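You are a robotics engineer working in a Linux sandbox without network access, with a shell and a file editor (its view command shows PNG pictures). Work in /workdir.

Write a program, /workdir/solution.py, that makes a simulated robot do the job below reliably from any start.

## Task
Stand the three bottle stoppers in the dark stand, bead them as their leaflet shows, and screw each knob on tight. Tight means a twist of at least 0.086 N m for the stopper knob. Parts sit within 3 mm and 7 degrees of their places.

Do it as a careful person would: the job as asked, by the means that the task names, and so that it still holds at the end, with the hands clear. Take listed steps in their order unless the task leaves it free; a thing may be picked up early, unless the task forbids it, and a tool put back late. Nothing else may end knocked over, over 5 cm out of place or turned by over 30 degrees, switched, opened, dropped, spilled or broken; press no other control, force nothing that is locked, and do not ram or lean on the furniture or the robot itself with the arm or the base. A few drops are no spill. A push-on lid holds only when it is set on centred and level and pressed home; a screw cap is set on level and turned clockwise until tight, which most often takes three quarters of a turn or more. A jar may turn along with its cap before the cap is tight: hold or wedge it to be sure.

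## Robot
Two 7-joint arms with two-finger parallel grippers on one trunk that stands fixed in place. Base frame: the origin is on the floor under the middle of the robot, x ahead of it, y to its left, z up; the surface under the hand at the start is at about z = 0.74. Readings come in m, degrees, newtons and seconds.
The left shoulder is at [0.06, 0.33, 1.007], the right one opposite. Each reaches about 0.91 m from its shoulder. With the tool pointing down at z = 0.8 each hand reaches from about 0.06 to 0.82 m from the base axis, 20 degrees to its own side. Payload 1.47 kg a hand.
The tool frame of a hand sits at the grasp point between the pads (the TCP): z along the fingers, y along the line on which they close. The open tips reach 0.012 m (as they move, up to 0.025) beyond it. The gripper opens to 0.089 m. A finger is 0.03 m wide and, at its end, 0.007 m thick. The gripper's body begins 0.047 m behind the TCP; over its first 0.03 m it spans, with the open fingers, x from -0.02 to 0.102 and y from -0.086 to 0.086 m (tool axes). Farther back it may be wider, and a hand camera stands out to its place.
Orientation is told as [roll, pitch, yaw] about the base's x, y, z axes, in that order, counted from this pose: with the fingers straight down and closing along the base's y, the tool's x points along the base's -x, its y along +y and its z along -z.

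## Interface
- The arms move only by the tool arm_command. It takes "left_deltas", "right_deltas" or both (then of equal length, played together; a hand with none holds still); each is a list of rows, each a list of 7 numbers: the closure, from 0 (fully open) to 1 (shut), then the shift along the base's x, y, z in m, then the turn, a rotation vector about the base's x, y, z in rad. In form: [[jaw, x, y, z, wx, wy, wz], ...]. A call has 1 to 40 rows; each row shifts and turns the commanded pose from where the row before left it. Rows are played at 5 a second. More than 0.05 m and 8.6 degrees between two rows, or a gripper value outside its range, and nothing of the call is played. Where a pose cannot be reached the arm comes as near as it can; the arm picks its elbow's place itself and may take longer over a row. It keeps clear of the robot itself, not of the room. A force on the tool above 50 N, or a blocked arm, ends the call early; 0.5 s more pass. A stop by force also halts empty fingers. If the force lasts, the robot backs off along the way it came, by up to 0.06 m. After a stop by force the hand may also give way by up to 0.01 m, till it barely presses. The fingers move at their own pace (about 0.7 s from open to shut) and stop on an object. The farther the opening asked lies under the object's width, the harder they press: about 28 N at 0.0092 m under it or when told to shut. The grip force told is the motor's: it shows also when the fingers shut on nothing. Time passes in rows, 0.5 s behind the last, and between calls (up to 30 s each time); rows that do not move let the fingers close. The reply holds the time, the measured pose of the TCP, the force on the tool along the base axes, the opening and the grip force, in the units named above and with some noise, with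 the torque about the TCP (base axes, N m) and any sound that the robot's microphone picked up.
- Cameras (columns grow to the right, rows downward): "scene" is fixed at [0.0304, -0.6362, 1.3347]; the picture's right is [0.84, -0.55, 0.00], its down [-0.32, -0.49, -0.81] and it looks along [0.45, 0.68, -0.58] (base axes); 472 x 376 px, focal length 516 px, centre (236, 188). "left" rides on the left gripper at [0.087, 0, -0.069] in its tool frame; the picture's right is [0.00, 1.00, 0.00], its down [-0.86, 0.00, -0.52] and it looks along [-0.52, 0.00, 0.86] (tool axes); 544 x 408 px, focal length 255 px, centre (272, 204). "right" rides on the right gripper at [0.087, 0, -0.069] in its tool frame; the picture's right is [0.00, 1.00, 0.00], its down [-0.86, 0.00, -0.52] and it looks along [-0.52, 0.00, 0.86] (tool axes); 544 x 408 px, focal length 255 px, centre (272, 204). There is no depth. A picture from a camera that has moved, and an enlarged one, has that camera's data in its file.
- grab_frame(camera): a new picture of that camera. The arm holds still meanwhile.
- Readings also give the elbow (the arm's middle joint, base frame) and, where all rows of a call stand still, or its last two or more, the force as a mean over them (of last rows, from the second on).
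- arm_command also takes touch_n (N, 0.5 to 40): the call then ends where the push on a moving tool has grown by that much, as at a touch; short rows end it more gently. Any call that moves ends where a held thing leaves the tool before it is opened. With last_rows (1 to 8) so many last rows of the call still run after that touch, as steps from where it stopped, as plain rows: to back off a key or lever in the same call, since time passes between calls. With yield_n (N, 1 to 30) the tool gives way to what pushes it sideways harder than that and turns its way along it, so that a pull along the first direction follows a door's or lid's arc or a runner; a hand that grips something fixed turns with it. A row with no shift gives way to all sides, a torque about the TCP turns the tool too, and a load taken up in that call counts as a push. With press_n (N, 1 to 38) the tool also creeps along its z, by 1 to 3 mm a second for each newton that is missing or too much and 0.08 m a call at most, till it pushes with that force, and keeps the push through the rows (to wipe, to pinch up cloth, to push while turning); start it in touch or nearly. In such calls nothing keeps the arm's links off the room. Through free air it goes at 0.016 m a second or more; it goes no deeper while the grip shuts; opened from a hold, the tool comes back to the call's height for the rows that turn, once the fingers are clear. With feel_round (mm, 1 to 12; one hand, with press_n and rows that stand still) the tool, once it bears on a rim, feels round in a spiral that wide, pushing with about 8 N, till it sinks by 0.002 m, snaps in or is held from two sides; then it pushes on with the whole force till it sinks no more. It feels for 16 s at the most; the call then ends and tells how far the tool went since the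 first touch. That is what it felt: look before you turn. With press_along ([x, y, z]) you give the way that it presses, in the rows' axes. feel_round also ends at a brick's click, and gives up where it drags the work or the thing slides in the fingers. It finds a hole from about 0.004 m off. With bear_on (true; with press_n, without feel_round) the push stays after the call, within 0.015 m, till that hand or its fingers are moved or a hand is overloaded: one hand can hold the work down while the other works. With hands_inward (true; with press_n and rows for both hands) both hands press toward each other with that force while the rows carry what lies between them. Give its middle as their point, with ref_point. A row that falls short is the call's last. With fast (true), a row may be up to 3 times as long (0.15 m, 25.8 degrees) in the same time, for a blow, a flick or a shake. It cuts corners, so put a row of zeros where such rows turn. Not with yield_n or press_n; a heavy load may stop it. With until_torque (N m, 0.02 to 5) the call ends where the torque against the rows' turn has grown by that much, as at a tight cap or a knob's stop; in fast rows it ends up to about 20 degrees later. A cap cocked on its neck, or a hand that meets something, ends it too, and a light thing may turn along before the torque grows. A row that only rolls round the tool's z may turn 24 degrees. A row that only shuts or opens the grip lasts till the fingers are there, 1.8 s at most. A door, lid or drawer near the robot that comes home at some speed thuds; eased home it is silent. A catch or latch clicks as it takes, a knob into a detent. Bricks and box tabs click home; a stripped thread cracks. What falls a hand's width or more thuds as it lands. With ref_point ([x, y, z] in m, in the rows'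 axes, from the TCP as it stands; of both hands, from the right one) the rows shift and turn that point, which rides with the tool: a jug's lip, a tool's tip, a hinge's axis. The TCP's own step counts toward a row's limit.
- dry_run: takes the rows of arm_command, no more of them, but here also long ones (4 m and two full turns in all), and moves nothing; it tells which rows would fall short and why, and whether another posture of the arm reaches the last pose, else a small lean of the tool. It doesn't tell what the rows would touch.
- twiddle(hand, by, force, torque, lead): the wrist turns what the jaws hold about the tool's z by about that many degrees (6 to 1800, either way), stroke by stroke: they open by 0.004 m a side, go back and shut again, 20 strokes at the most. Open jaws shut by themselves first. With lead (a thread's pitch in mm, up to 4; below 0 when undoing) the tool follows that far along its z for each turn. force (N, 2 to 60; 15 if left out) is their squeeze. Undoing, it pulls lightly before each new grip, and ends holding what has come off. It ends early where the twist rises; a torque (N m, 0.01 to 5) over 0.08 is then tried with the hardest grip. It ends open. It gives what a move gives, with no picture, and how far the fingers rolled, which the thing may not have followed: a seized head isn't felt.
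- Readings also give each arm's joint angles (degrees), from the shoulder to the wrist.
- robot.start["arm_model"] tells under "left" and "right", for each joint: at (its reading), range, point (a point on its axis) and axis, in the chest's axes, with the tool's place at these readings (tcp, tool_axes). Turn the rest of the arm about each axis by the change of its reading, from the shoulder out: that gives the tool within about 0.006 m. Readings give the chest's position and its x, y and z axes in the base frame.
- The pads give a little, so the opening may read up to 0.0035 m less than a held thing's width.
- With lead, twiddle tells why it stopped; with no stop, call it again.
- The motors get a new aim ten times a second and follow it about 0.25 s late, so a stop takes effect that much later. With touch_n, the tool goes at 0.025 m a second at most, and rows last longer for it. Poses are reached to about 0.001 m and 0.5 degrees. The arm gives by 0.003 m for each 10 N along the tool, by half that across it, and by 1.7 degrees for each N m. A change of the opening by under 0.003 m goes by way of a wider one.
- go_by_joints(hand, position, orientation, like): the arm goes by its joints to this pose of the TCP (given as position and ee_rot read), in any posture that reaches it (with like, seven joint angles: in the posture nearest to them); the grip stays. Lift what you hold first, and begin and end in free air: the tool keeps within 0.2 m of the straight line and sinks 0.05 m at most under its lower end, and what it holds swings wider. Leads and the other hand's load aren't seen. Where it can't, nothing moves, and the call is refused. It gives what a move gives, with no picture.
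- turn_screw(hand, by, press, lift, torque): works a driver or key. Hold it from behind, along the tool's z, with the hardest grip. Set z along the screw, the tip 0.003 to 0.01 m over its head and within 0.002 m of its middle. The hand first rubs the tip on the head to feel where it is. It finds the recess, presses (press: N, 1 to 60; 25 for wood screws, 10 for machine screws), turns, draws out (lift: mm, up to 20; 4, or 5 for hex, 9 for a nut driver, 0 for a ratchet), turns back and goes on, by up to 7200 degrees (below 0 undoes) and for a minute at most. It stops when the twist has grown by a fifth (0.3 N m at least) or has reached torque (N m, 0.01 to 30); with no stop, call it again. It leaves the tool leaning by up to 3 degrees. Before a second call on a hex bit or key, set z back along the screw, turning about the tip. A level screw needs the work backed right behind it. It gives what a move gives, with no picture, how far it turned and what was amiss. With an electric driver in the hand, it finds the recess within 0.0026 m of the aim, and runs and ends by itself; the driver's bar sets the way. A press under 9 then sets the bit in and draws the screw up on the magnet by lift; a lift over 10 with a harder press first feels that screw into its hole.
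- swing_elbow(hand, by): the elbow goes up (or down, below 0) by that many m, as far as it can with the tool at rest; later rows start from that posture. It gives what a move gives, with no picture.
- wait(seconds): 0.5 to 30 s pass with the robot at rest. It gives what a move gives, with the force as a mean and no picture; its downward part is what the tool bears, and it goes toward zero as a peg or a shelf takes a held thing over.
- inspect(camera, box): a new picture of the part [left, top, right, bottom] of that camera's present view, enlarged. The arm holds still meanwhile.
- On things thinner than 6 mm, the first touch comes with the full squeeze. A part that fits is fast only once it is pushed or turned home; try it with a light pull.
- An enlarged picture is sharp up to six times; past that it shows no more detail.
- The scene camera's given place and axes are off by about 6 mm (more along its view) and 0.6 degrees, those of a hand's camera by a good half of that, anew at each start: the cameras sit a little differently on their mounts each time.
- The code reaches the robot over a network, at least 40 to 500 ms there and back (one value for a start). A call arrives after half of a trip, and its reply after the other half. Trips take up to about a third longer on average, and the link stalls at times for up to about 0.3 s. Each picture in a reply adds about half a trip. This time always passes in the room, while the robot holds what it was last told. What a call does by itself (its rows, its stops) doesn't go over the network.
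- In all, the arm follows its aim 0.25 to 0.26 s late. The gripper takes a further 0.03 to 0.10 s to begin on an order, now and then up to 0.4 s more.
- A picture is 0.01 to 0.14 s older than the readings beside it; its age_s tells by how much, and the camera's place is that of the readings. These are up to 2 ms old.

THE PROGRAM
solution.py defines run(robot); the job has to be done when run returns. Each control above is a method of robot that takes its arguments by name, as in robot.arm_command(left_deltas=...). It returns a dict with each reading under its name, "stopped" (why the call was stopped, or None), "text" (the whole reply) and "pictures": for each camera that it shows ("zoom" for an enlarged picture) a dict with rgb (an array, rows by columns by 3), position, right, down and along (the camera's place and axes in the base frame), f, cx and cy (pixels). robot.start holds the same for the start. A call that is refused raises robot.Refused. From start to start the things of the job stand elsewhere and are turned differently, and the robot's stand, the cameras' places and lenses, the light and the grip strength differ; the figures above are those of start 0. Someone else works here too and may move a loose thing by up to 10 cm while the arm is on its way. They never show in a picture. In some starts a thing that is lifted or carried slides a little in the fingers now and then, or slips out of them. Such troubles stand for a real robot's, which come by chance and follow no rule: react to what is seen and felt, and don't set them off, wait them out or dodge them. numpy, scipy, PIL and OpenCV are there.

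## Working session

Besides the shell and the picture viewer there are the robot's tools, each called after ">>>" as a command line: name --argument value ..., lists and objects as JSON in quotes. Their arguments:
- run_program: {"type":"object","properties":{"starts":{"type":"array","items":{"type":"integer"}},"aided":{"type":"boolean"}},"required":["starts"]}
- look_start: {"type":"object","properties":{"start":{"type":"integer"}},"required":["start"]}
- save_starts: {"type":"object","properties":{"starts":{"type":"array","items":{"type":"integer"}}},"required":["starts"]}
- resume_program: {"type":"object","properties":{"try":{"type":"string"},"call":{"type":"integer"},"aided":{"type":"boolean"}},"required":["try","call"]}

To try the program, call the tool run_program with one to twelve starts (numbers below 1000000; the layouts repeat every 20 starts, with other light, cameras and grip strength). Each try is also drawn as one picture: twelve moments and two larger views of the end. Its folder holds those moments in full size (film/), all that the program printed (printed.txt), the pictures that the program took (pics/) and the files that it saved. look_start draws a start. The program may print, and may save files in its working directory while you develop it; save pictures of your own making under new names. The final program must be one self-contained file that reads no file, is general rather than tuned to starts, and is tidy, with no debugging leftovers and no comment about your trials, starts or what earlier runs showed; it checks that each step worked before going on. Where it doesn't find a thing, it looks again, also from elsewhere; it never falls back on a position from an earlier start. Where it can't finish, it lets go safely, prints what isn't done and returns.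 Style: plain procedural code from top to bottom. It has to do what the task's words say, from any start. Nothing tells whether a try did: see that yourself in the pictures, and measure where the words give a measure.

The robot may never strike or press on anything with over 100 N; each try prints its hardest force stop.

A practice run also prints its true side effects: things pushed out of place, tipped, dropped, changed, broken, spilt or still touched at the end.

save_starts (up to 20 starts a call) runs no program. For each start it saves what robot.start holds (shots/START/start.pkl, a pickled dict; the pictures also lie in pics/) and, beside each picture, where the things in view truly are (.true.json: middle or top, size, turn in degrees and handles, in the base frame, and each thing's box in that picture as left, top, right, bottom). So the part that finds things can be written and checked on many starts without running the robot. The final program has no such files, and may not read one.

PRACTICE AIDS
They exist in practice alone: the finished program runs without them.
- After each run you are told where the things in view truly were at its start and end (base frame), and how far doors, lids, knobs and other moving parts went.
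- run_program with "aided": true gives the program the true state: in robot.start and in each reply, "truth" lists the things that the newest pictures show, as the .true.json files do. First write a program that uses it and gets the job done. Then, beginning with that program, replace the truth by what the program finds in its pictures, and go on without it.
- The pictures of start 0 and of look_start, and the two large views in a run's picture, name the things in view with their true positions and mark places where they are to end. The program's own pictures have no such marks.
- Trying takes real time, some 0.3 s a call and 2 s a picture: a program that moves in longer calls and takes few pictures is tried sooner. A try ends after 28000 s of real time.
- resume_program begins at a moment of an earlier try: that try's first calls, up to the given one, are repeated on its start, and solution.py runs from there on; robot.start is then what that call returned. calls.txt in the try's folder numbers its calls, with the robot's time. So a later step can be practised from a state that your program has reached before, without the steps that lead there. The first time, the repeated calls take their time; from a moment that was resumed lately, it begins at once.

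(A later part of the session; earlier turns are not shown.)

View /workdir/my/a.png

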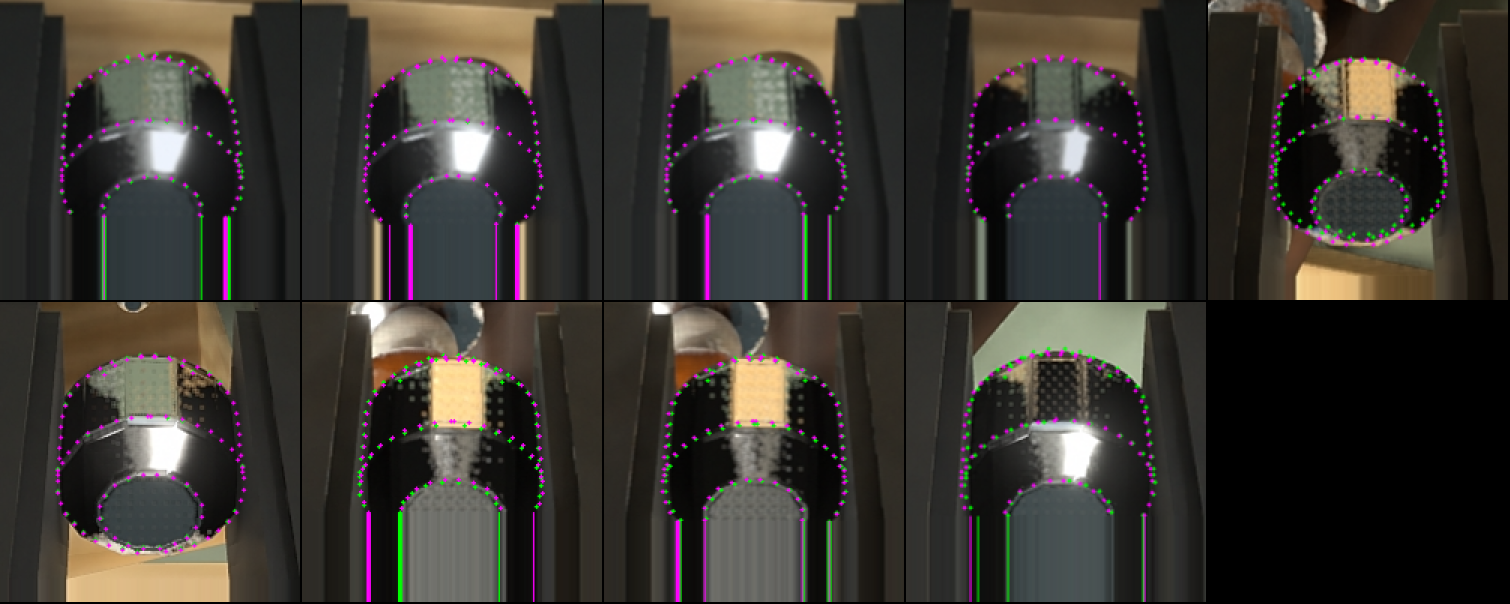

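```bash
cd /workdir && ls -la . src my && wc -l src/*.py && cat mk.sh && cat src/00_head.py src/05_things.py src/10_motion.py
```

```text
.:
total 108
drwxr-xr-x  8 agent agent  4096 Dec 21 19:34 .
drwxr-xr-x 22 root  root   4096 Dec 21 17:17 ..
-rw-r--r--  1 agent agent     0 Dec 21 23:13 log.txt
-rwxr-xr-x  1 agent agent   230 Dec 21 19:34 mk.sh
drwxr-xr-x  2 agent agent  4096 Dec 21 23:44 my
drwxr-xr-x  2 agent agent  4096 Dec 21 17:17 pics
drwxr-xr-x 41 agent agent  4096 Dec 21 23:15 runs
drwxr-xr-x 22 agent agent  4096 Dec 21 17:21 shots
-rw-r--r--  1 agent agent 73644 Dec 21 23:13 solution.py
drwxr-xr-x  2 agent agent  4096 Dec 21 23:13 src
drwxr-xr-x  3 agent agent  4096 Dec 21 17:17 start0

my:
total 19764
drwxr-xr-x 2 agent agent    4096 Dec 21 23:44 .
drwxr-xr-x 8 agent agent    4096 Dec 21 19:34 ..
-rw-r--r-- 1 agent agent 1033799 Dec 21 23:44 a.png
-rw-r--r-- 1 agent agent  390156 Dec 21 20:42 b.png
-rw-r--r-- 1 agent agent    1572 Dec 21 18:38 c1.py
-rw-r--r-- 1 agent agent    1488 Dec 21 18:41 c2.py
-rw-r--r-- 1 agent agent     294 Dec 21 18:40 c3.py
-rw-r--r-- 1 agent agent    1173 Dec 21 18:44 c4.py
-rw-r--r-- 1 agent agent     916 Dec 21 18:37 d.py
-rw-r--r-- 1 agent agent    4560 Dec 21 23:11 dev.py
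-rw-r--r-- 1 agent agent    1233 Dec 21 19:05 e.py
-rw-r--r-- 1 agent agent     283 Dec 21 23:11 ed.py
-rw-r--r-- 1 agent agent    1150 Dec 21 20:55 f.py
-rw-r--r-- 1 agent agent     500 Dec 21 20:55 g.py
-rw-r--r-- 1 agent agent     956 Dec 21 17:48 h.py
-rw-r--r-- 1 agent agent     346 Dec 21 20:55 h2.py
-rw-r--r-- 1 agent agent     655 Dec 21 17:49 k2.py
-rw-r--r-- 1 agent agent     738 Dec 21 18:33 k3.py
-rw-r--r-- 1 agent agent    1711 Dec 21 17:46 kin.py
-rw-r--r-- 1 agent agent     981 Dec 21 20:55 lay.py
-rw-r--r-- 1 agent agent    2266 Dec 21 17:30 lib0.py
-rw-r--r-- 1 agent agent 2928407 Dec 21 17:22 m_left_0.png
-rw-r--r-- 1 agent agent 2882721 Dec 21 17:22 m_left_1.png
-rw-r--r-- 1 agent agent  639371 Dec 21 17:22 m_left_2.png
-rw-r--r-- 1 agent agent 2884082 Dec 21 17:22 m_right_0.png
-rw-r--r-- 1 agent agent 2870348 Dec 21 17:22 m_right_1.png
-rw-r--r-- 1 agent agent  631236 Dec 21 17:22 m_right_2.png
-rw-r--r-- 1 agent agent 2566519 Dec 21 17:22 m_scene_0.png
-rw-r--r-- 1 agent agent 2599267 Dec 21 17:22 m_scene_1.png
-rw-r--r-- 1 agent agent  581273 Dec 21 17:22 m_scene_2.png
-rw-r--r-- 1 agent agent     413 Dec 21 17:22 mont.py
-rw-r--r-- 1 agent agent     272 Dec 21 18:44 mount20.npy
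-rw-r--r-- 1 agent agent     272 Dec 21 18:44 mount21.npy
-rw-r--r-- 1 agent agent     272 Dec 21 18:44 mount23.npy
-rw-r--r-- 1 agent agent     272 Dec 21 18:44 mount42.npy
-rw-r--r-- 1 agent agent     272 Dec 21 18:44 mount43.npy
-rw-r--r-- 1 agent agent     272 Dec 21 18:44 mount47.npy
-rw-r--r-- 1 agent agent     272 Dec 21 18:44 mount48.npy
-rw-r--r-- 1 agent agent     272 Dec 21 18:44 mount49.npy
-rw-r--r-- 1 agent agent     272 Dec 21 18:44 mount57.npy
-rw-r--r-- 1 agent agent    2076 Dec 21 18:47 p1.py
-rw-r--r-- 1 agent agent    1431 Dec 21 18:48 p2.py
-rw-r--r-- 1 agent agent    1232 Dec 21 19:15 q1.py
-rw-r--r-- 1 agent agent     770 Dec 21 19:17 q2.py
-rw-r--r-- 1 agent agent    1544 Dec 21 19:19 q3.py
-rw-r--r-- 1 agent agent    1037 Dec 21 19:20 q4.py
-rw-r--r-- 1 agent agent    1915 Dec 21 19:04 s1.py
-rw-r--r-- 1 agent agent    1167 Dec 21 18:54 s2.py
-rw-r--r-- 1 agent agent    1269 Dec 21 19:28 s3.py
-rw-r--r-- 1 agent agent    1089 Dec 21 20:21 s4.py
-rw-r--r-- 1 agent agent    1027 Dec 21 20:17 s5.py
-rw-r--r-- 1 agent agent     518 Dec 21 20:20 s6.py
-rw-r--r-- 1 agent agent     298 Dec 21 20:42 s7.py
-rw-r--r-- 1 agent agent    1382 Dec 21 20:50 s8.py
-rw-r--r-- 1 agent agent     668 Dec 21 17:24 sheet.py
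-rw-r--r-- 1 agent agent    1517 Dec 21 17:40 stack.py
-rw-r--r-- 1 agent agent    1334 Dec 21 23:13 t1.py
-rw-r--r-- 1 agent agent     806 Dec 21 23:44 t2.py
-rw-r--r-- 1 agent agent     765 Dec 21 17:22 tr.py
-rw-r--r-- 1 agent agent    1567 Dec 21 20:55 w.py
-rw-r--r-- 1 agent agent    3342 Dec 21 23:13 x1.py

src:
total 92
drwxr-xr-x 2 agent agent  4096 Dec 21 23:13 .
drwxr-xr-x 8 agent agent  4096 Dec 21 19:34 ..
-rw-r--r-- 1 agent agent  1207 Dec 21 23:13 00_head.py
-rw-r--r-- 1 agent agent  4393 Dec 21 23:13 05_things.py
-rw-r--r-- 1 agent agent  5701 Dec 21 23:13 10_motion.py
-rw-r--r-- 1 agent agent  9186 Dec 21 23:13 20_pictures.py
-rw-r--r-- 1 agent agent  8184 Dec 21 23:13 30_survey.py
-rw-r--r-- 1 agent agent  8313 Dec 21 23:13 40_room.py
-rw-r--r-- 1 agent agent  6156 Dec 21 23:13 50_locate.py
-rw-r--r-- 1 agent agent  7434 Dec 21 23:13 60_pick.py
-rw-r--r-- 1 agent agent 15168 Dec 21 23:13 70_job.py
   39 src/00_head.py
   83 src/05_things.py
  159 src/10_motion.py
  169 src/20_pictures.py
  162 src/30_survey.py
  159 src/40_room.py
  123 src/50_locate.py
  139 src/60_pick.py
  326 src/70_job.py
 1359 total
#!/bin/bash
# mk.sh [extra python line]: development build
cd /workdir; cat src/*.py my/dev.py > solution.py; [ -n "$1" ] && echo "$1" >> solution.py; python -m pyflakes solution.py 2>/dev/null | head; python -c "import solution"
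"""Stand three bottle stoppers in the dark stand, bead them and screw their knobs tight.

Lengths are in metres and angles in degrees, in the robot's base frame unless told otherwise.
"""
import itertools

import cv2
import numpy as np
from scipy import ndimage
from scipy.optimize import least_squares
from scipy.spatial.distance import cdist
from scipy.spatial.transform import Rotation

HANDS = ("right", "left")
SIDE = {"left": 1, "right": -1}
OTHER = {"left": "right", "right": "left"}
UP = np.array([0.0, 0.0, 1.0])
FINGERS_DOWN = np.diag([-1.0, 1.0, -1.0])
FULL_OPENING = 0.089
TIP_REACH = 0.0253          # the finger ends beyond the TCP when they hold a small thing
PAD = 0.015                 # half the width of a finger
CRUISE = 0.92               # a height of the TCP at which the fingers clear the stoppers
CAMERA_AT = np.array([0.087, 0.0, -0.069])
CAMERA_AXES = np.array([[0.0, 1.0, 0.0], [-0.856, 0.0, -0.517], [-0.517, 0.0, 0.856]]).T


class Record:
    """A bundle of named values."""

    def __init__(self, **values):
        vars(self).update(values)


class Trouble(Exception):
    """A step cannot be done."""


# All that is known while the job runs; run() fills it.
W = Record()


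# ---------------------------------------------------------------- the things of the job

TABLE = 0.74
STAND = Record(name="stand", colour="stand", length=0.176, width=0.064, top=TABLE + 0.052, spacing=0.058)
HOLDER = Record(name="holder", colour="wood", length=0.15, width=0.047, top=TABLE + 0.052, spacing=0.052)

BOARD_TOP, PIN_TOP = TABLE + 0.009, TABLE + 0.016
HEAD_TOP, ROD_TIP, KNOB_SEATED = TABLE + 0.066, TABLE + 0.127, TABLE + 0.128      # of a standing stopper
TIGHT = 0.14        # N m; the twist given to a knob, well over the 0.086 that is asked for
LEAFLET_LEAN, LEAFLET_TOP, CLUTTER_TOP = 20, TABLE + 0.32, TABLE + 0.055
PINS = list(itertools.product((-0.0825, -0.0275, 0.0275, 0.0825), (-0.028, 0.028)))
MAP_CORNER, MAP_SIZE = np.array([0.1, -0.48]), (760, 1000)

# Red over green and blue over green, as logarithms.
COLOUR = {"wood": (0.15, -0.25), "mat": (-0.09, -0.08), "cloth": (-0.09, 0.15), "stand": (0.26, -0.14), "white": (0.0, 0.01),
          "knob": (-0.01, 0.04), "gold": (0.18, -0.62), "orange": (0.6, -1.0), "red": (1.05, -0.1),
          "green": (-0.68, -0.5), "blue": (-0.5, 0.67)}


def turned(profile, creases=(), mouths=()):
    """A turned shape from (radius, height) pairs in mm, bottom first.

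    Creases are the numbers of the pairs that show as a line; mouths are circles in its end faces.
    """
    profile = np.array(profile) / 1000
    return Record(profile=profile, creases=creases, mouths=np.reshape(mouths, (-1, 2)) / 1000,
                  radius=profile[:, 0].max(), height=np.ptp(profile[:, 1]))


def bead(diameter, height, face):
    """A bead whose side is an arc between two flat faces of this diameter."""
    arc = 2 * np.arctan2(diameter - face, height)
    angles = np.linspace(-arc, arc, 9)
    side = np.c_[diameter / 2 - height / 2 * (1 - np.cos(angles)) / np.sin(arc), height / 2 * np.sin(angles) / np.sin(arc)]
    mouths = [(radius, end * (height / 2 - sunk)) for end in (-1, 1) for radius, sunk in ((3.3, 0), (2.4, 0.9))]
    return turned([(0, -height / 2), *side, (0, height / 2)], (1, 9), mouths)


# A part's origin is its middle, a stopper's the top of its head.
ROD = [(1.9, 54), (1.91, 60), (0.8, 61), (0, 61)]
SHAPE = {"gold": bead(17.9, 10, 16), "white": bead(16.1, 14, 10.4), "blue": bead(21.9, 20, 7),
         "orange": bead(27.8, 26, 7), "green": bead(23.5, 12, 18.8), "red": bead(18.4, 22, 14),
         "knob": turned([(0, -8), (5.5, -8), (5.5, -5), (8.8, -3.8), (8.8, 4.8), (4.7, 8), (0, 8)],
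                        (1, 2, 3, 4, 5), [(2, -8)]),
         "stopper": turned([(0, -14), (12.3, -14), (12.3, -2.4), (1.9, 0), *ROD], (2, 4, 5))}
PARTS = [kind for kind in SHAPE if kind != "stopper"]
CONE_AND_HEAD = turned([(0, -59), (1.5, -59), (8.5, -24), (8.8, -14), (12.3, -14), (12.3, -2.4), (1.9, 0), (0, 0)], (5,))
HOLE = turned([(0, 0), (9.5, 0), (0, 0.01)])

# The score with which a fit of each shape is sure. Half of it is enough where the thing is expected.
SURE = {"gold": 0.45, "white": 0.45, "blue": 0.4, "orange": 0.4, "green": 0.45, "red": 0.4, "knob": 0.2, "stopper": 0.12, "hole": 0.2}

# The beads of the leaflet, from the head of each stopper up; the stoppers from left to right.
PATTERNS = (("gold", "blue", "gold", "white"), ("white", "orange", "white"), ("green", "gold", "red", "gold"))


def extent(shape, rise):
    """How far a shape reaches from its origin in a direction that has this share along its axis."""
    rise = np.clip(rise, -1, 1)[..., None]
    return (shape.profile[:, 0] * np.sqrt(1 - rise ** 2) + shape.profile[:, 1] * rise).max(-1)


def lean(kind, axis):
    """The angle by which a thing is off upright. A bead is the same either way up."""
    rise = axis[..., 2] if kind in ("knob", "stopper") else np.abs(axis[..., 2])
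    return np.degrees(np.arccos(np.clip(rise, -1, 1)))


def stack_top(stopper):
    return HEAD_TOP + sum(SHAPE[kind].height for kind in stopper.beads)


def upper_end(stopper):
    """The shape of a stopper from its uppermost bead up."""
    if not stopper.beads:
        return SHAPE["stopper"]
    top, below = (stack_top(stopper) - HEAD_TOP) * 1000, SHAPE[stopper.beads[-1]]
    side = 1000 * (below.profile[:-1] - [0, below.height / 2]) + [0, top]
    if stopper.capped:
        return turned([*side, *(1000 * SHAPE["knob"].profile[1:] + [0, top + 8.5])], (9, 11, 12, 13, 14))
    return turned([*side, (1.9, top), *ROD], (9, 11, 12))


# ---------------------------------------------------------------- moving the arms

def unit(v):
    return v / max(np.linalg.norm(v), 1e-12)


def heading(angle):
    """The level unit vector at this angle from the base's x."""
    angle = np.radians(angle)
    return np.stack([np.cos(angle), np.sin(angle), 0 * angle], -1)


def bearing(v):
    return np.degrees(np.arctan2(v[..., 1], v[..., 0]))


def wrap(angle):
    return (angle + 180) % 360 - 180


def combinations(*choices):
    """Every way to take one of each of the choices, as one array for each."""
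    return np.array(list(itertools.product(*choices)), float).T


def axes(yaw, pitch=0.0):
    """Tool axes. The camera lies opposite heading(yaw); a pitch below 0 points the fingers along it."""
    return Rotation.from_euler("yz", np.stack(np.broadcast_arrays(pitch, yaw), -1), degrees=True).as_matrix() @ FINGERS_DOWN


def apply(frames, vectors):
    return (frames @ np.asarray(vectors)[..., None])[..., 0]


def note(reply):
    W.now.update(reply)
    return reply


def tool(hand):
    """The measured place and axes of a hand."""
    turn = Rotation.from_euler("xyz", W.now[hand + "_ee_rot"], degrees=True).as_matrix()
    return np.array(W.now[hand + "_position"]), turn @ FINGERS_DOWN


def opening(hand):
    return W.now[hand + "_gripper_width"]


def carrier(thing):
    """The hand that holds a thing, or None."""
    return next((hand for hand, arm in W.arm.items() if arm.held and arm.held.thing is thing), None)


def wrist_middle(hand, place):
    """The yaw at which the wrist is in the middle of its one turn, at this place."""
    return bearing(place - W.shoulder[hand]) + SIDE[hand] * 180


def wrist_yaw(hand, place, yaw):
    """The same yaw, counted within the one turn that the wrist has at this place."""
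    middle = wrist_middle(hand, place)
    return middle + wrap(yaw - middle)


def stretch(hand, places, frames):
    """How far the wrist is from the shoulder in these poses."""
    inward = W.shoulder[hand] - places + 0.247 * frames[..., 2]
    along = (inward * frames[..., 2]).sum(-1)
    return np.hypot(along, np.sqrt((inward ** 2).sum(-1) - along ** 2) - 0.076)


def strain(hand, places, yaws, pitches):
    """A cost for poses: none when easy, growing toward the arm's limits and infinite past them."""
    reach = stretch(hand, places, axes(yaws, pitches))
    twist = np.abs(wrap(yaws - wrist_middle(hand, places)))
    cost = 150 * np.maximum(reach - 0.6, 0) + 0.15 * np.maximum(twist - 135, 0)
    return np.where((reach < 0.635) & (twist < 162), cost, np.inf)


def command(hand, place, frame):
    """Keep a hand's commanded pose."""
    arm = W.arm[hand]
    arm.place, arm.axes = place, frame
    arm.yaw += wrap(bearing(frame[:, 1]) - 90 - arm.yaw)
    arm.pitch = -np.degrees(np.arctan2(frame[:, 2] @ heading(arm.yaw), -frame[2, 2]))


def between(start, end, step, turn):
    """Evenly spaced poses after start and up to end; a pose is (place, yaw, pitch)."""
    shift, swing = np.linalg.norm(end[0] - start[0]), np.hypot(end[1] - start[1], end[2] - start[2])
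    count = max(1, int(np.ceil(max(shift / step, swing / turn))))
    return [tuple(a + (b - a) * part / count for a, b in zip(start, end)) for part in range(1, count + 1)]


def path(hand, poses, step, turn):
    """The places, yaws and pitches on the way through poses, with a short rest at each."""
    arm = W.arm[hand]
    way = [(arm.place, arm.yaw, arm.pitch)]
    for pose in poses:
        way += between(way[-1], pose, step, turn) + [pose]
    return [np.array(values) for values in zip(*way[1:])]


def rows_to(hand, poses, step, turn):
    arm = W.arm[hand]
    places, yaws, pitches = path(hand, poses, step, turn)
    frames = Rotation.from_matrix([arm.axes, *axes(yaws, pitches)])
    turns = (frames[1:] * frames[:-1].inv()).as_rotvec()
    return np.c_[np.full(len(places), arm.jaw), np.diff([arm.place, *places], axis=0), turns].round(7).tolist()


def play(hand, rows, **options):
    """Play rows on one hand. Returns why they were stopped, or None."""
    arm = W.arm[hand]
    for first in range(0, len(rows), 40):
        batch = rows[first:first + 40]
        reply = note(W.robot.arm_command(**{hand + "_deltas": batch}, **options))
        for row in batch:
            command(hand, arm.place + row[1:4], Rotation.from_rotvec(row[4:]).as_matrix() @ arm.axes)
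        if reply["stopped"]:
            command(hand, *tool(hand))
        if arm.held and opening(hand) < arm.held.width / 2:
            arm.held = None
            raise Trouble("it slipped out of the fingers")
        if reply["stopped"]:
            return reply["stopped"]
    return None


def go(hand, *poses):
    """Move freely through poses."""
    stopped = play(hand, rows_to(hand, poses, 0.04, 8))
    if stopped:
        raise Trouble(stopped)


def shift(hand, by, step=0.02, **options):
    """Move the tool in a straight line without turning it. Returns why it was stopped, or None."""
    arm = W.arm[hand]
    return play(hand, rows_to(hand, [(arm.place + by, arm.yaw, arm.pitch)], step, 8), **options)


def settle(hand, target, point, **options):
    """Bring a point of the tool onto a target by small corrections, unless it touches something."""
    for gain in (1, 0.7, 0.7, 0.7):
        place, frame = tool(hand)
        error = target - place - frame @ point
        if np.linalg.norm(error) < 0.0004 or shift(hand, gain * error, **options):
            return


def set_fingers(hand, width):
    """Open the fingers to a width, or shut them with 0, and wait for them."""
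    arm = W.arm[hand]
    arm.jaw, arm.held = float(1 - width / FULL_OPENING), None
    play(hand, [[arm.jaw, 0, 0, 0, 0, 0, 0]])
```

```bash
cd /workdir && cat src/70_job.py
```

```text
# ---------------------------------------------------------------- the steps of the job

def draw_stopper(stopper):
    """Draw a stopper out of the holder by its rod, and return the hand that has it."""
    spot, point = 0.031 * UP, 0.015 * UP
    yaws, pitches = combinations(range(0, 360, 10), (0, 10, 20))
    frames = axes(yaws, pitches)
    costs = {hand: 0.2 * pitches + strain(hand, stopper.centre + spot - frames @ point + 0.085 * UP, yaws, pitches) for hand in HANDS}
    hand = min(HANDS, key=lambda hand: costs[hand].min() + 2 * W.arm[hand].parked + W.failures * W.random.uniform()
               + 10 * max(np.linalg.norm(place - W.shoulder[hand]) for place in (seat(W.stand, stopper.number), stopper.centre)))
    make_way(hand)
    find_stopper(hand, stopper)
    places = stopper.centre + spot - frames @ point
    set_fingers(hand, 0.02)
    go_to_best(hand, costs[hand] + crowding(clearance(hand_balls(0, 0.02), places, frames), 0.015), places, yaws, pitches, -0.055 * UP)
    grip(hand, stopper, 0.0038, point, spot, 0.055)
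    shift(hand, 0.025 * UP, 0.01)
    return hand


def sink_stopper(hand, block):
    """Stand the held stopper in its hole of the stand or the holder."""
    arm, held = W.arm[hand], W.arm[hand].held
    stopper = held.thing
    home = seat(block, stopper.number)
    yaws = np.arange(0, 360, 10)
    frames = axes(yaws, arm.pitch)
    places = home - frames @ held.centre
    go_to_best(hand, crowding(clearance(hand_balls(0, 0.02), places, frames), 0.015), places, yaws, arm.pitch, -0.075 * UP)
    picture = snap_at(hand, home + 0.02 * UP, 0.045)
    mouth = locate("hole", HOLE, picture, home * [1, 1, 0] + (block.top - 0.0008) * UP, UP, [0.007, 0.007, 0])
    refit_held(hand, picture)
    settle(hand, mouth + 0.009 * UP, held.centre - 0.059 * held.axis)
    shift(hand, -0.045 * UP, 0.005, touch_n=5) or shift(hand, -0.014 * UP, 0.0015, touch_n=4)
    place, frame = tool(hand)
    if (place + frame @ held.centre)[2] > HEAD_TOP + 0.012:
        shift(hand, 0.06 * UP, 0.01)
        raise Trouble("it does not go into the hole")
    stopper.centre, stopper.placed = mouth * [1, 1, 0] + HEAD_TOP * UP, block is W.stand
    W.things.append(stopper)
    let_go(hand, 0.055)


def stand_stopper(stopper):
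    """Move a stopper from the holder to the stand, and see that it stands there."""
    hand = carrier(stopper) or min(HANDS, key=lambda hand: np.linalg.norm(stopper.centre - W.shoulder[hand]))
    if not stopper.placed:
        hand = carrier(stopper) or draw_stopper(stopper)
        sink_stopper(hand, W.stand)
    find_stopper(hand, stopper)


def refit_held(hand, picture):
    """See whether the held thing has slid or swung between the pads."""
    held = W.arm[hand].held
    place, frame = tool(hand)
    shape = CONE_AND_HEAD if held.thing.kind == "stopper" else SHAPE[held.thing.kind]
    seen = fit(shape, [picture], place + frame @ held.centre, [frame @ held.axis], [0.0005, 0.001, 0.005], [0, 2, 0], axes(W.arm[hand].yaw))
    if seen.score > SURE[held.thing.kind] / 2:
        held.centre, held.axis = (seen.centre - place) @ frame, seen.axis @ frame


def over_rod(hand, stopper, wish=None):
    """Bring the held part above a stopper's rod."""
    arm, held = W.arm[hand], W.arm[hand].held
    map_room(stopper)
    yaws = np.arange(0, 360, 10)
    frames = axes(yaws, arm.pitch)
    places = stopper.centre * [1, 1, 0] + release_height(held.thing.kind, stopper) * UP - frames @ held.centre
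    cost = crowding(clearance(hand_balls(held.width, held.width + 0.01), places, frames), 0.015)
    cost += 3 * np.abs(heading(yaws) @ heading(W.stand.yaw)) ** 8
    if wish is not None:
        cost += 0.1 * np.abs(wrist_yaw(hand, places, yaws) - wish)
    hover = ROD_TIP + 0.018 + SHAPE[held.thing.kind].height / 2
    go_to_best(hand, cost, places, yaws, arm.pitch, (release_height(held.thing.kind, stopper) - hover) * UP)


def release_height(kind, stopper):
    """The height of a part's middle when the hand has led it down the rod."""
    return max(stack_top(stopper) + SHAPE[kind].height / 2 + 0.002, ROD_TIP - 0.028)


def find_tip(hand, stopper, depth):
    """Lower the held part until the rod's tip is this deep in its hole, feeling about if it does not go in at once."""
    arm, held = W.arm[hand], W.arm[hand].held
    half = SHAPE[held.thing.kind].height / 2
    for ahead, across in ((0, 0), (1.3, 0), (-1.3, 0), (0, 1.3), (0, -1.3), (2.6, 0), (-2.6, 0)):
        picture = snap_at(hand, stopper.centre * [1, 1, 0] + (ROD_TIP - 0.012) * UP, 0.038)
        refit_held(hand, picture)
        stopper.centre = locate("stopper", upper_end(stopper), picture, stopper.centre, UP, [0.008, 0.008, 0])
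        mouth = held.centre - half * held.axis
        nudge = (ahead * heading(arm.yaw) + across * heading(arm.yaw + 90)) / 1000
        settle(hand, stopper.centre * [1, 1, 0] + (ROD_TIP + 0.005) * UP + nudge, mouth)
        shift(hand, -0.012 * UP, 0.001, touch_n=3)
        place, frame = tool(hand)
        sunk = ROD_TIP - (place + frame @ mouth)[2]
        if sunk > depth:
            return
        shift(hand, (0.018 + sunk) * UP, 0.01)
    raise Trouble("it does not go onto the rod")


def check_on_rod(hand, kind, stopper, height):
    """Make sure by a look that a part is on the stopper, with its middle at this height."""
    centre = stopper.centre * [1, 1, 0] + height * UP
    locate(kind, SHAPE[kind], look(hand, centre, 0.03, 45), centre, UP, [0.002, 0.002, 0])


def thread_bead(stopper, kind):
    """Put the next bead on a stopper."""
    hand = fetch(kind, stopper)
    held = W.arm[hand].held
    over_rod(hand, stopper)
    find_tip(hand, stopper, 0.005)
    place, frame = tool(hand)
    shift(hand, min(release_height(kind, stopper) - (place + frame @ held.centre)[2], 0) * UP, 0.004, touch_n=4)
    let_go(hand, CRUISE - tool(hand)[0][2])
    check_on_rod(hand, kind, stopper, stack_top(stopper) + SHAPE[kind].height / 2)
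    stopper.beads.append(kind)


def head_holds(hand, stopper):
    """Poses in which a hand grips a stopper's head, below the beads and from its own side, and their costs."""
    map_room(stopper)
    sides, pitches = combinations(range(-20, 151, 5), (-55, -60, -65))
    yaws = -SIDE[hand] * sides
    frames = axes(yaws, pitches)

    # The lowest corners of the fingers rest on the stand, and their sloping ends reach a little past
    # the middle of the head. Flatter fingers do that without meeting a bead that is wider than the head.
    wide_bead = max(SHAPE[kind].radius for kind in PATTERNS[stopper.number]) > SHAPE["stopper"].radius
    short = 0.0104 / np.tan(np.radians(-pitches)) - (0.0017 if wide_bead else 0.0035)
    places = stopper.centre * [1, 1, 0] + (STAND.top + 0.0012) * UP - heading(yaws) * short[:, None] - frames @ [PAD, 0, TIP_REACH]
    balls = hand_balls(0.024, 0.04)
    clear = np.minimum(clearance(balls, places, frames), clearance(balls, places - 0.04 * frames[..., 2], frames))
    cost = crowding(clear, 0.012) + 0.04 * np.abs(sides - 80) + (0.7 * (pitches + 65) if wide_bead else -0.2 * (pitches + 55))
    return cost, places, yaws, pitches


def serving_cost(hand, kind, stopper):
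    """The cost of putting a part on a stopper with this hand; for a knob, the other hand must hold the stopper."""
    cost = strain(hand, stopper.centre * [1, 1, 0] + CRUISE * UP, wrist_middle(hand, stopper.centre), 0)
    if kind == "knob":
        holds, *poses = head_holds(OTHER[hand], stopper)
        cost = cost + (holds + strain(OTHER[hand], *poses)).min()
    return float(cost)


def hold_head(hand, stopper):
    """Grip a stopper by its head, so that it cannot turn."""
    arm = W.arm[hand]
    set_fingers(hand, 0.04)
    find_stopper(hand, stopper)
    cost, places, yaws, pitches = head_holds(hand, stopper)
    best = go_to_best(hand, cost, places, yaws, pitches, 0.04 * axes(yaws, pitches)[..., 2])
    target, along = places[best] + 0.003 * UP, arm.axes[:, 2]
    settle(hand, target - 0.04 * along, np.zeros(3))
    shift(hand, 0.04 * along, 0.005, touch_n=3)
    settle(hand, target, np.zeros(3), touch_n=3)
    shift(hand, -0.007 * UP, 0.0007, touch_n=1.5)
    for _ in range(4):
        set_fingers(hand, 0)
        spare = opening(hand) - 2 * SHAPE["stopper"].radius
        if -0.0018 < spare < 0.0007:
            return
        set_fingers(hand, 0.04)
        shift(hand, -np.sign(spare) * 0.0018 * heading(arm.yaw))
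    raise Trouble("the other hand does not get hold of the head")


def stroke(hand, stopper):
    """The yaws at which a clockwise stroke of the wrist over this stopper begins and ends."""
    return wrist_middle(hand, stopper.centre) + np.array([135, -135])


def roll(hand, to_yaw, step, **options):
    """Turn the hand about its own axis. Returns why it was stopped, or None."""
    arm = W.arm[hand]
    count = max(1, int(np.ceil(abs(to_yaw - arm.yaw) / step)))
    turn = -arm.axes[:, 2] * np.radians(to_yaw - arm.yaw) / count
    return play(hand, [[arm.jaw, 0, 0, 0, *turn.tolist()]] * count, **options)


def start_thread(hand, stopper):
    """Set the held knob on the rod's tip and turn it, and try by a light pull that the thread holds it."""
    arm, held = W.arm[hand], W.arm[hand].held
    first, last = stroke(hand, stopper)
    over_rod(hand, stopper, first)
    find_tip(hand, stopper, 0.0018)
    middle = arm.place + arm.axes @ held.centre
    poses = [(middle - axes(yaw) @ held.centre, yaw, 0) for yaw in np.linspace(arm.yaw, last, 36)[1:]]
    play(hand, rows_to(hand, poses, 0.04, 8.4)[::2], until_torque=0.1)
    if not shift(hand, 0.004 * UP, 0.0007, touch_n=3):
        raise Trouble("the thread did not catch")
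    stopper.capped = True
    let_go(hand, 0.03)


def find_knob(hand, stopper):
    """Look from two sides at the knob on a stopper, and return its middle."""
    place = stopper.centre * [1, 1, 0] + (KNOB_SEATED + 0.002) * UP
    pictures = [look(hand, place, 0.028, 30, yaw) for yaw in sorted(stroke(hand, stopper), key=lambda yaw: abs(yaw - W.arm[hand].yaw))]
    seen = fit(SHAPE["knob"], pictures, place, [UP], 0.004)
    if seen.score < SURE["knob"] / 2:
        raise Trouble("the knob is not on the rod")
    return seen.centre


def tighten(hand, stopper):
    """Turn the knob stroke by stroke, until it stands a twist well over the one asked for without turning on."""
    arm, width = W.arm[hand], 2 * SHAPE["knob"].radius
    first, last = stroke(hand, stopper)
    set_fingers(hand, width + 0.009)
    place = find_knob(hand, stopper) * [1, 1, 0] + (KNOB_SEATED - 0.0045 + TIP_REACH) * UP
    go(hand, (place + 0.03 * UP, first, 0))
    settle(hand, place + 0.03 * UP, np.zeros(3))
    if shift(hand, -0.028 * UP, 0.005, touch_n=4):
        raise Trouble("the fingers do not pass the knob")
    stops = 0
    for _ in range(16):
        if arm.yaw < last + 90:
            roll(hand, first, 23)
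        go(hand, (arm.place, arm.yaw, 0))
        settle(hand, place, np.zeros(3))
        set_fingers(hand, 0)
        if abs(opening(hand) - width) > 0.003:
            raise Trouble("the fingers miss the knob")
        before = arm.yaw
        stopped = roll(hand, last, 4, until_torque=TIGHT) if stops else roll(hand, last, 23, until_torque=TIGHT / 2)
        stops = stops + 1 if stopped and "torque" in stopped else 0
        set_fingers(hand, width + 0.009)
        if stops >= 3 and before - arm.yaw < 12:
            shift(hand, 0.03 * UP, 0.01)
            return
    raise Trouble("the knob does not get tight")


def screw_knob(stopper):
    """Screw a knob onto a stopper with one hand while the other holds the stopper."""
    hand = min(HANDS, key=lambda hand: serving_cost(hand, "knob", stopper)) if stopper.capped else fetch("knob", stopper)
    park(hand)
    hold_head(OTHER[hand], stopper)
    if not stopper.capped:
        start_thread(hand, stopper)
    tighten(hand, stopper)
    if find_knob(hand, stopper)[2] > KNOB_SEATED + 0.002:
        raise Trouble("the knob has not come down onto the beads")
    withdraw()


def prepare():
    """Find everything and calibrate both hand cameras."""
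    pictures = overviews()
    for hand in HANDS:
        measure_cast(hand, [picture for picture in pictures if picture.hand == hand])
    survey(pictures)
    for hand in HANDS:
        calibrate(hand, pictures)
    survey(pictures)


def withdraw():
    """Park both hands, last one that holds a stopper's head. They keep what they carry and let go of all else."""
    for hand in sorted(HANDS, key=lambda hand: -W.arm[hand].pitch):
        arm = W.arm[hand]
        if arm.pitch < -50:
            set_fingers(hand, 0.04)
            shift(hand, 0.004 * UP - 0.045 * arm.axes[:, 2], 0.01)
        elif arm.jaw == 1 and not arm.held:
            set_fingers(hand, opening(hand) + 0.01)
        park(hand)


def put_down(kinds):
    """Put down what the hands carry, if it is of these kinds: a stopper in the holder, a part on the mat."""
    for hand, arm in W.arm.items():
        if arm.held and arm.held.thing.kind in kinds:
            if arm.held.thing.kind == "stopper":
                sink_stopper(hand, W.holder)
            else:
                set_down(hand, arm.held.pitch)
            park(hand)


def attempt(name, step, *arguments):
    """Do a step; after a failure, look at everything anew and try again. Returns whether it is done."""
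    for W.failures in range(5):
        try:
            if W.failures:
                withdraw()
                survey(overviews())
                put_down(PARTS)
            step(*arguments)
            return True
        except Trouble as trouble:
            print(f"{name}: {trouble}")
    return False


def finish():
    withdraw()
    put_down(SHAPE)


def run(robot):
    W.robot, W.now, W.random = robot, dict(robot.start), np.random.default_rng(0)
    W.arm = {hand: Record(jaw=0, yaw=0, held=None) for hand in HANDS}
    W.shoulder = {hand: np.add(robot.start["arm_model"][hand]["point"][0], robot.start["chest position"]) for hand in HANDS}
    W.view = {hand: Record(size=np.array(shot["rgb"].shape[1::-1]), f=shot["f"]) for hand, shot in robot.start["pictures"].items()}
    W.mount, W.cast = {hand: np.zeros(6) for hand in HANDS}, {}
    W.stand, W.holder = Record(**vars(STAND), yaw=90), Record(**vars(HOLDER), yaw=90)
    W.stoppers = [Record(kind="stopper", number=number, axis=UP, beads=[], placed=False, capped=False) for number in range(3)]
    steps = [("finding the things", prepare)]
    steps += [(f"standing stopper {stopper.number + 1}", stand_stopper, stopper) for stopper in W.stoppers]
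    steps += [(f"{PATTERNS[stopper.number][level]} bead on stopper {stopper.number + 1}", thread_bead, stopper, PATTERNS[stopper.number][level])
              for level in range(4) for stopper in W.stoppers if level < len(PATTERNS[stopper.number])]
    steps += [(f"knob on stopper {stopper.number + 1}", screw_knob, stopper) for stopper in W.stoppers]
    for hand in reversed(HANDS):
        take_rest_posture(hand)
    for done, step in enumerate(steps):
        if not attempt(*step):
            print("Not done:", ", ".join(name for name, *_ in steps[done:]))
            attempt("letting go", finish)
            return
```

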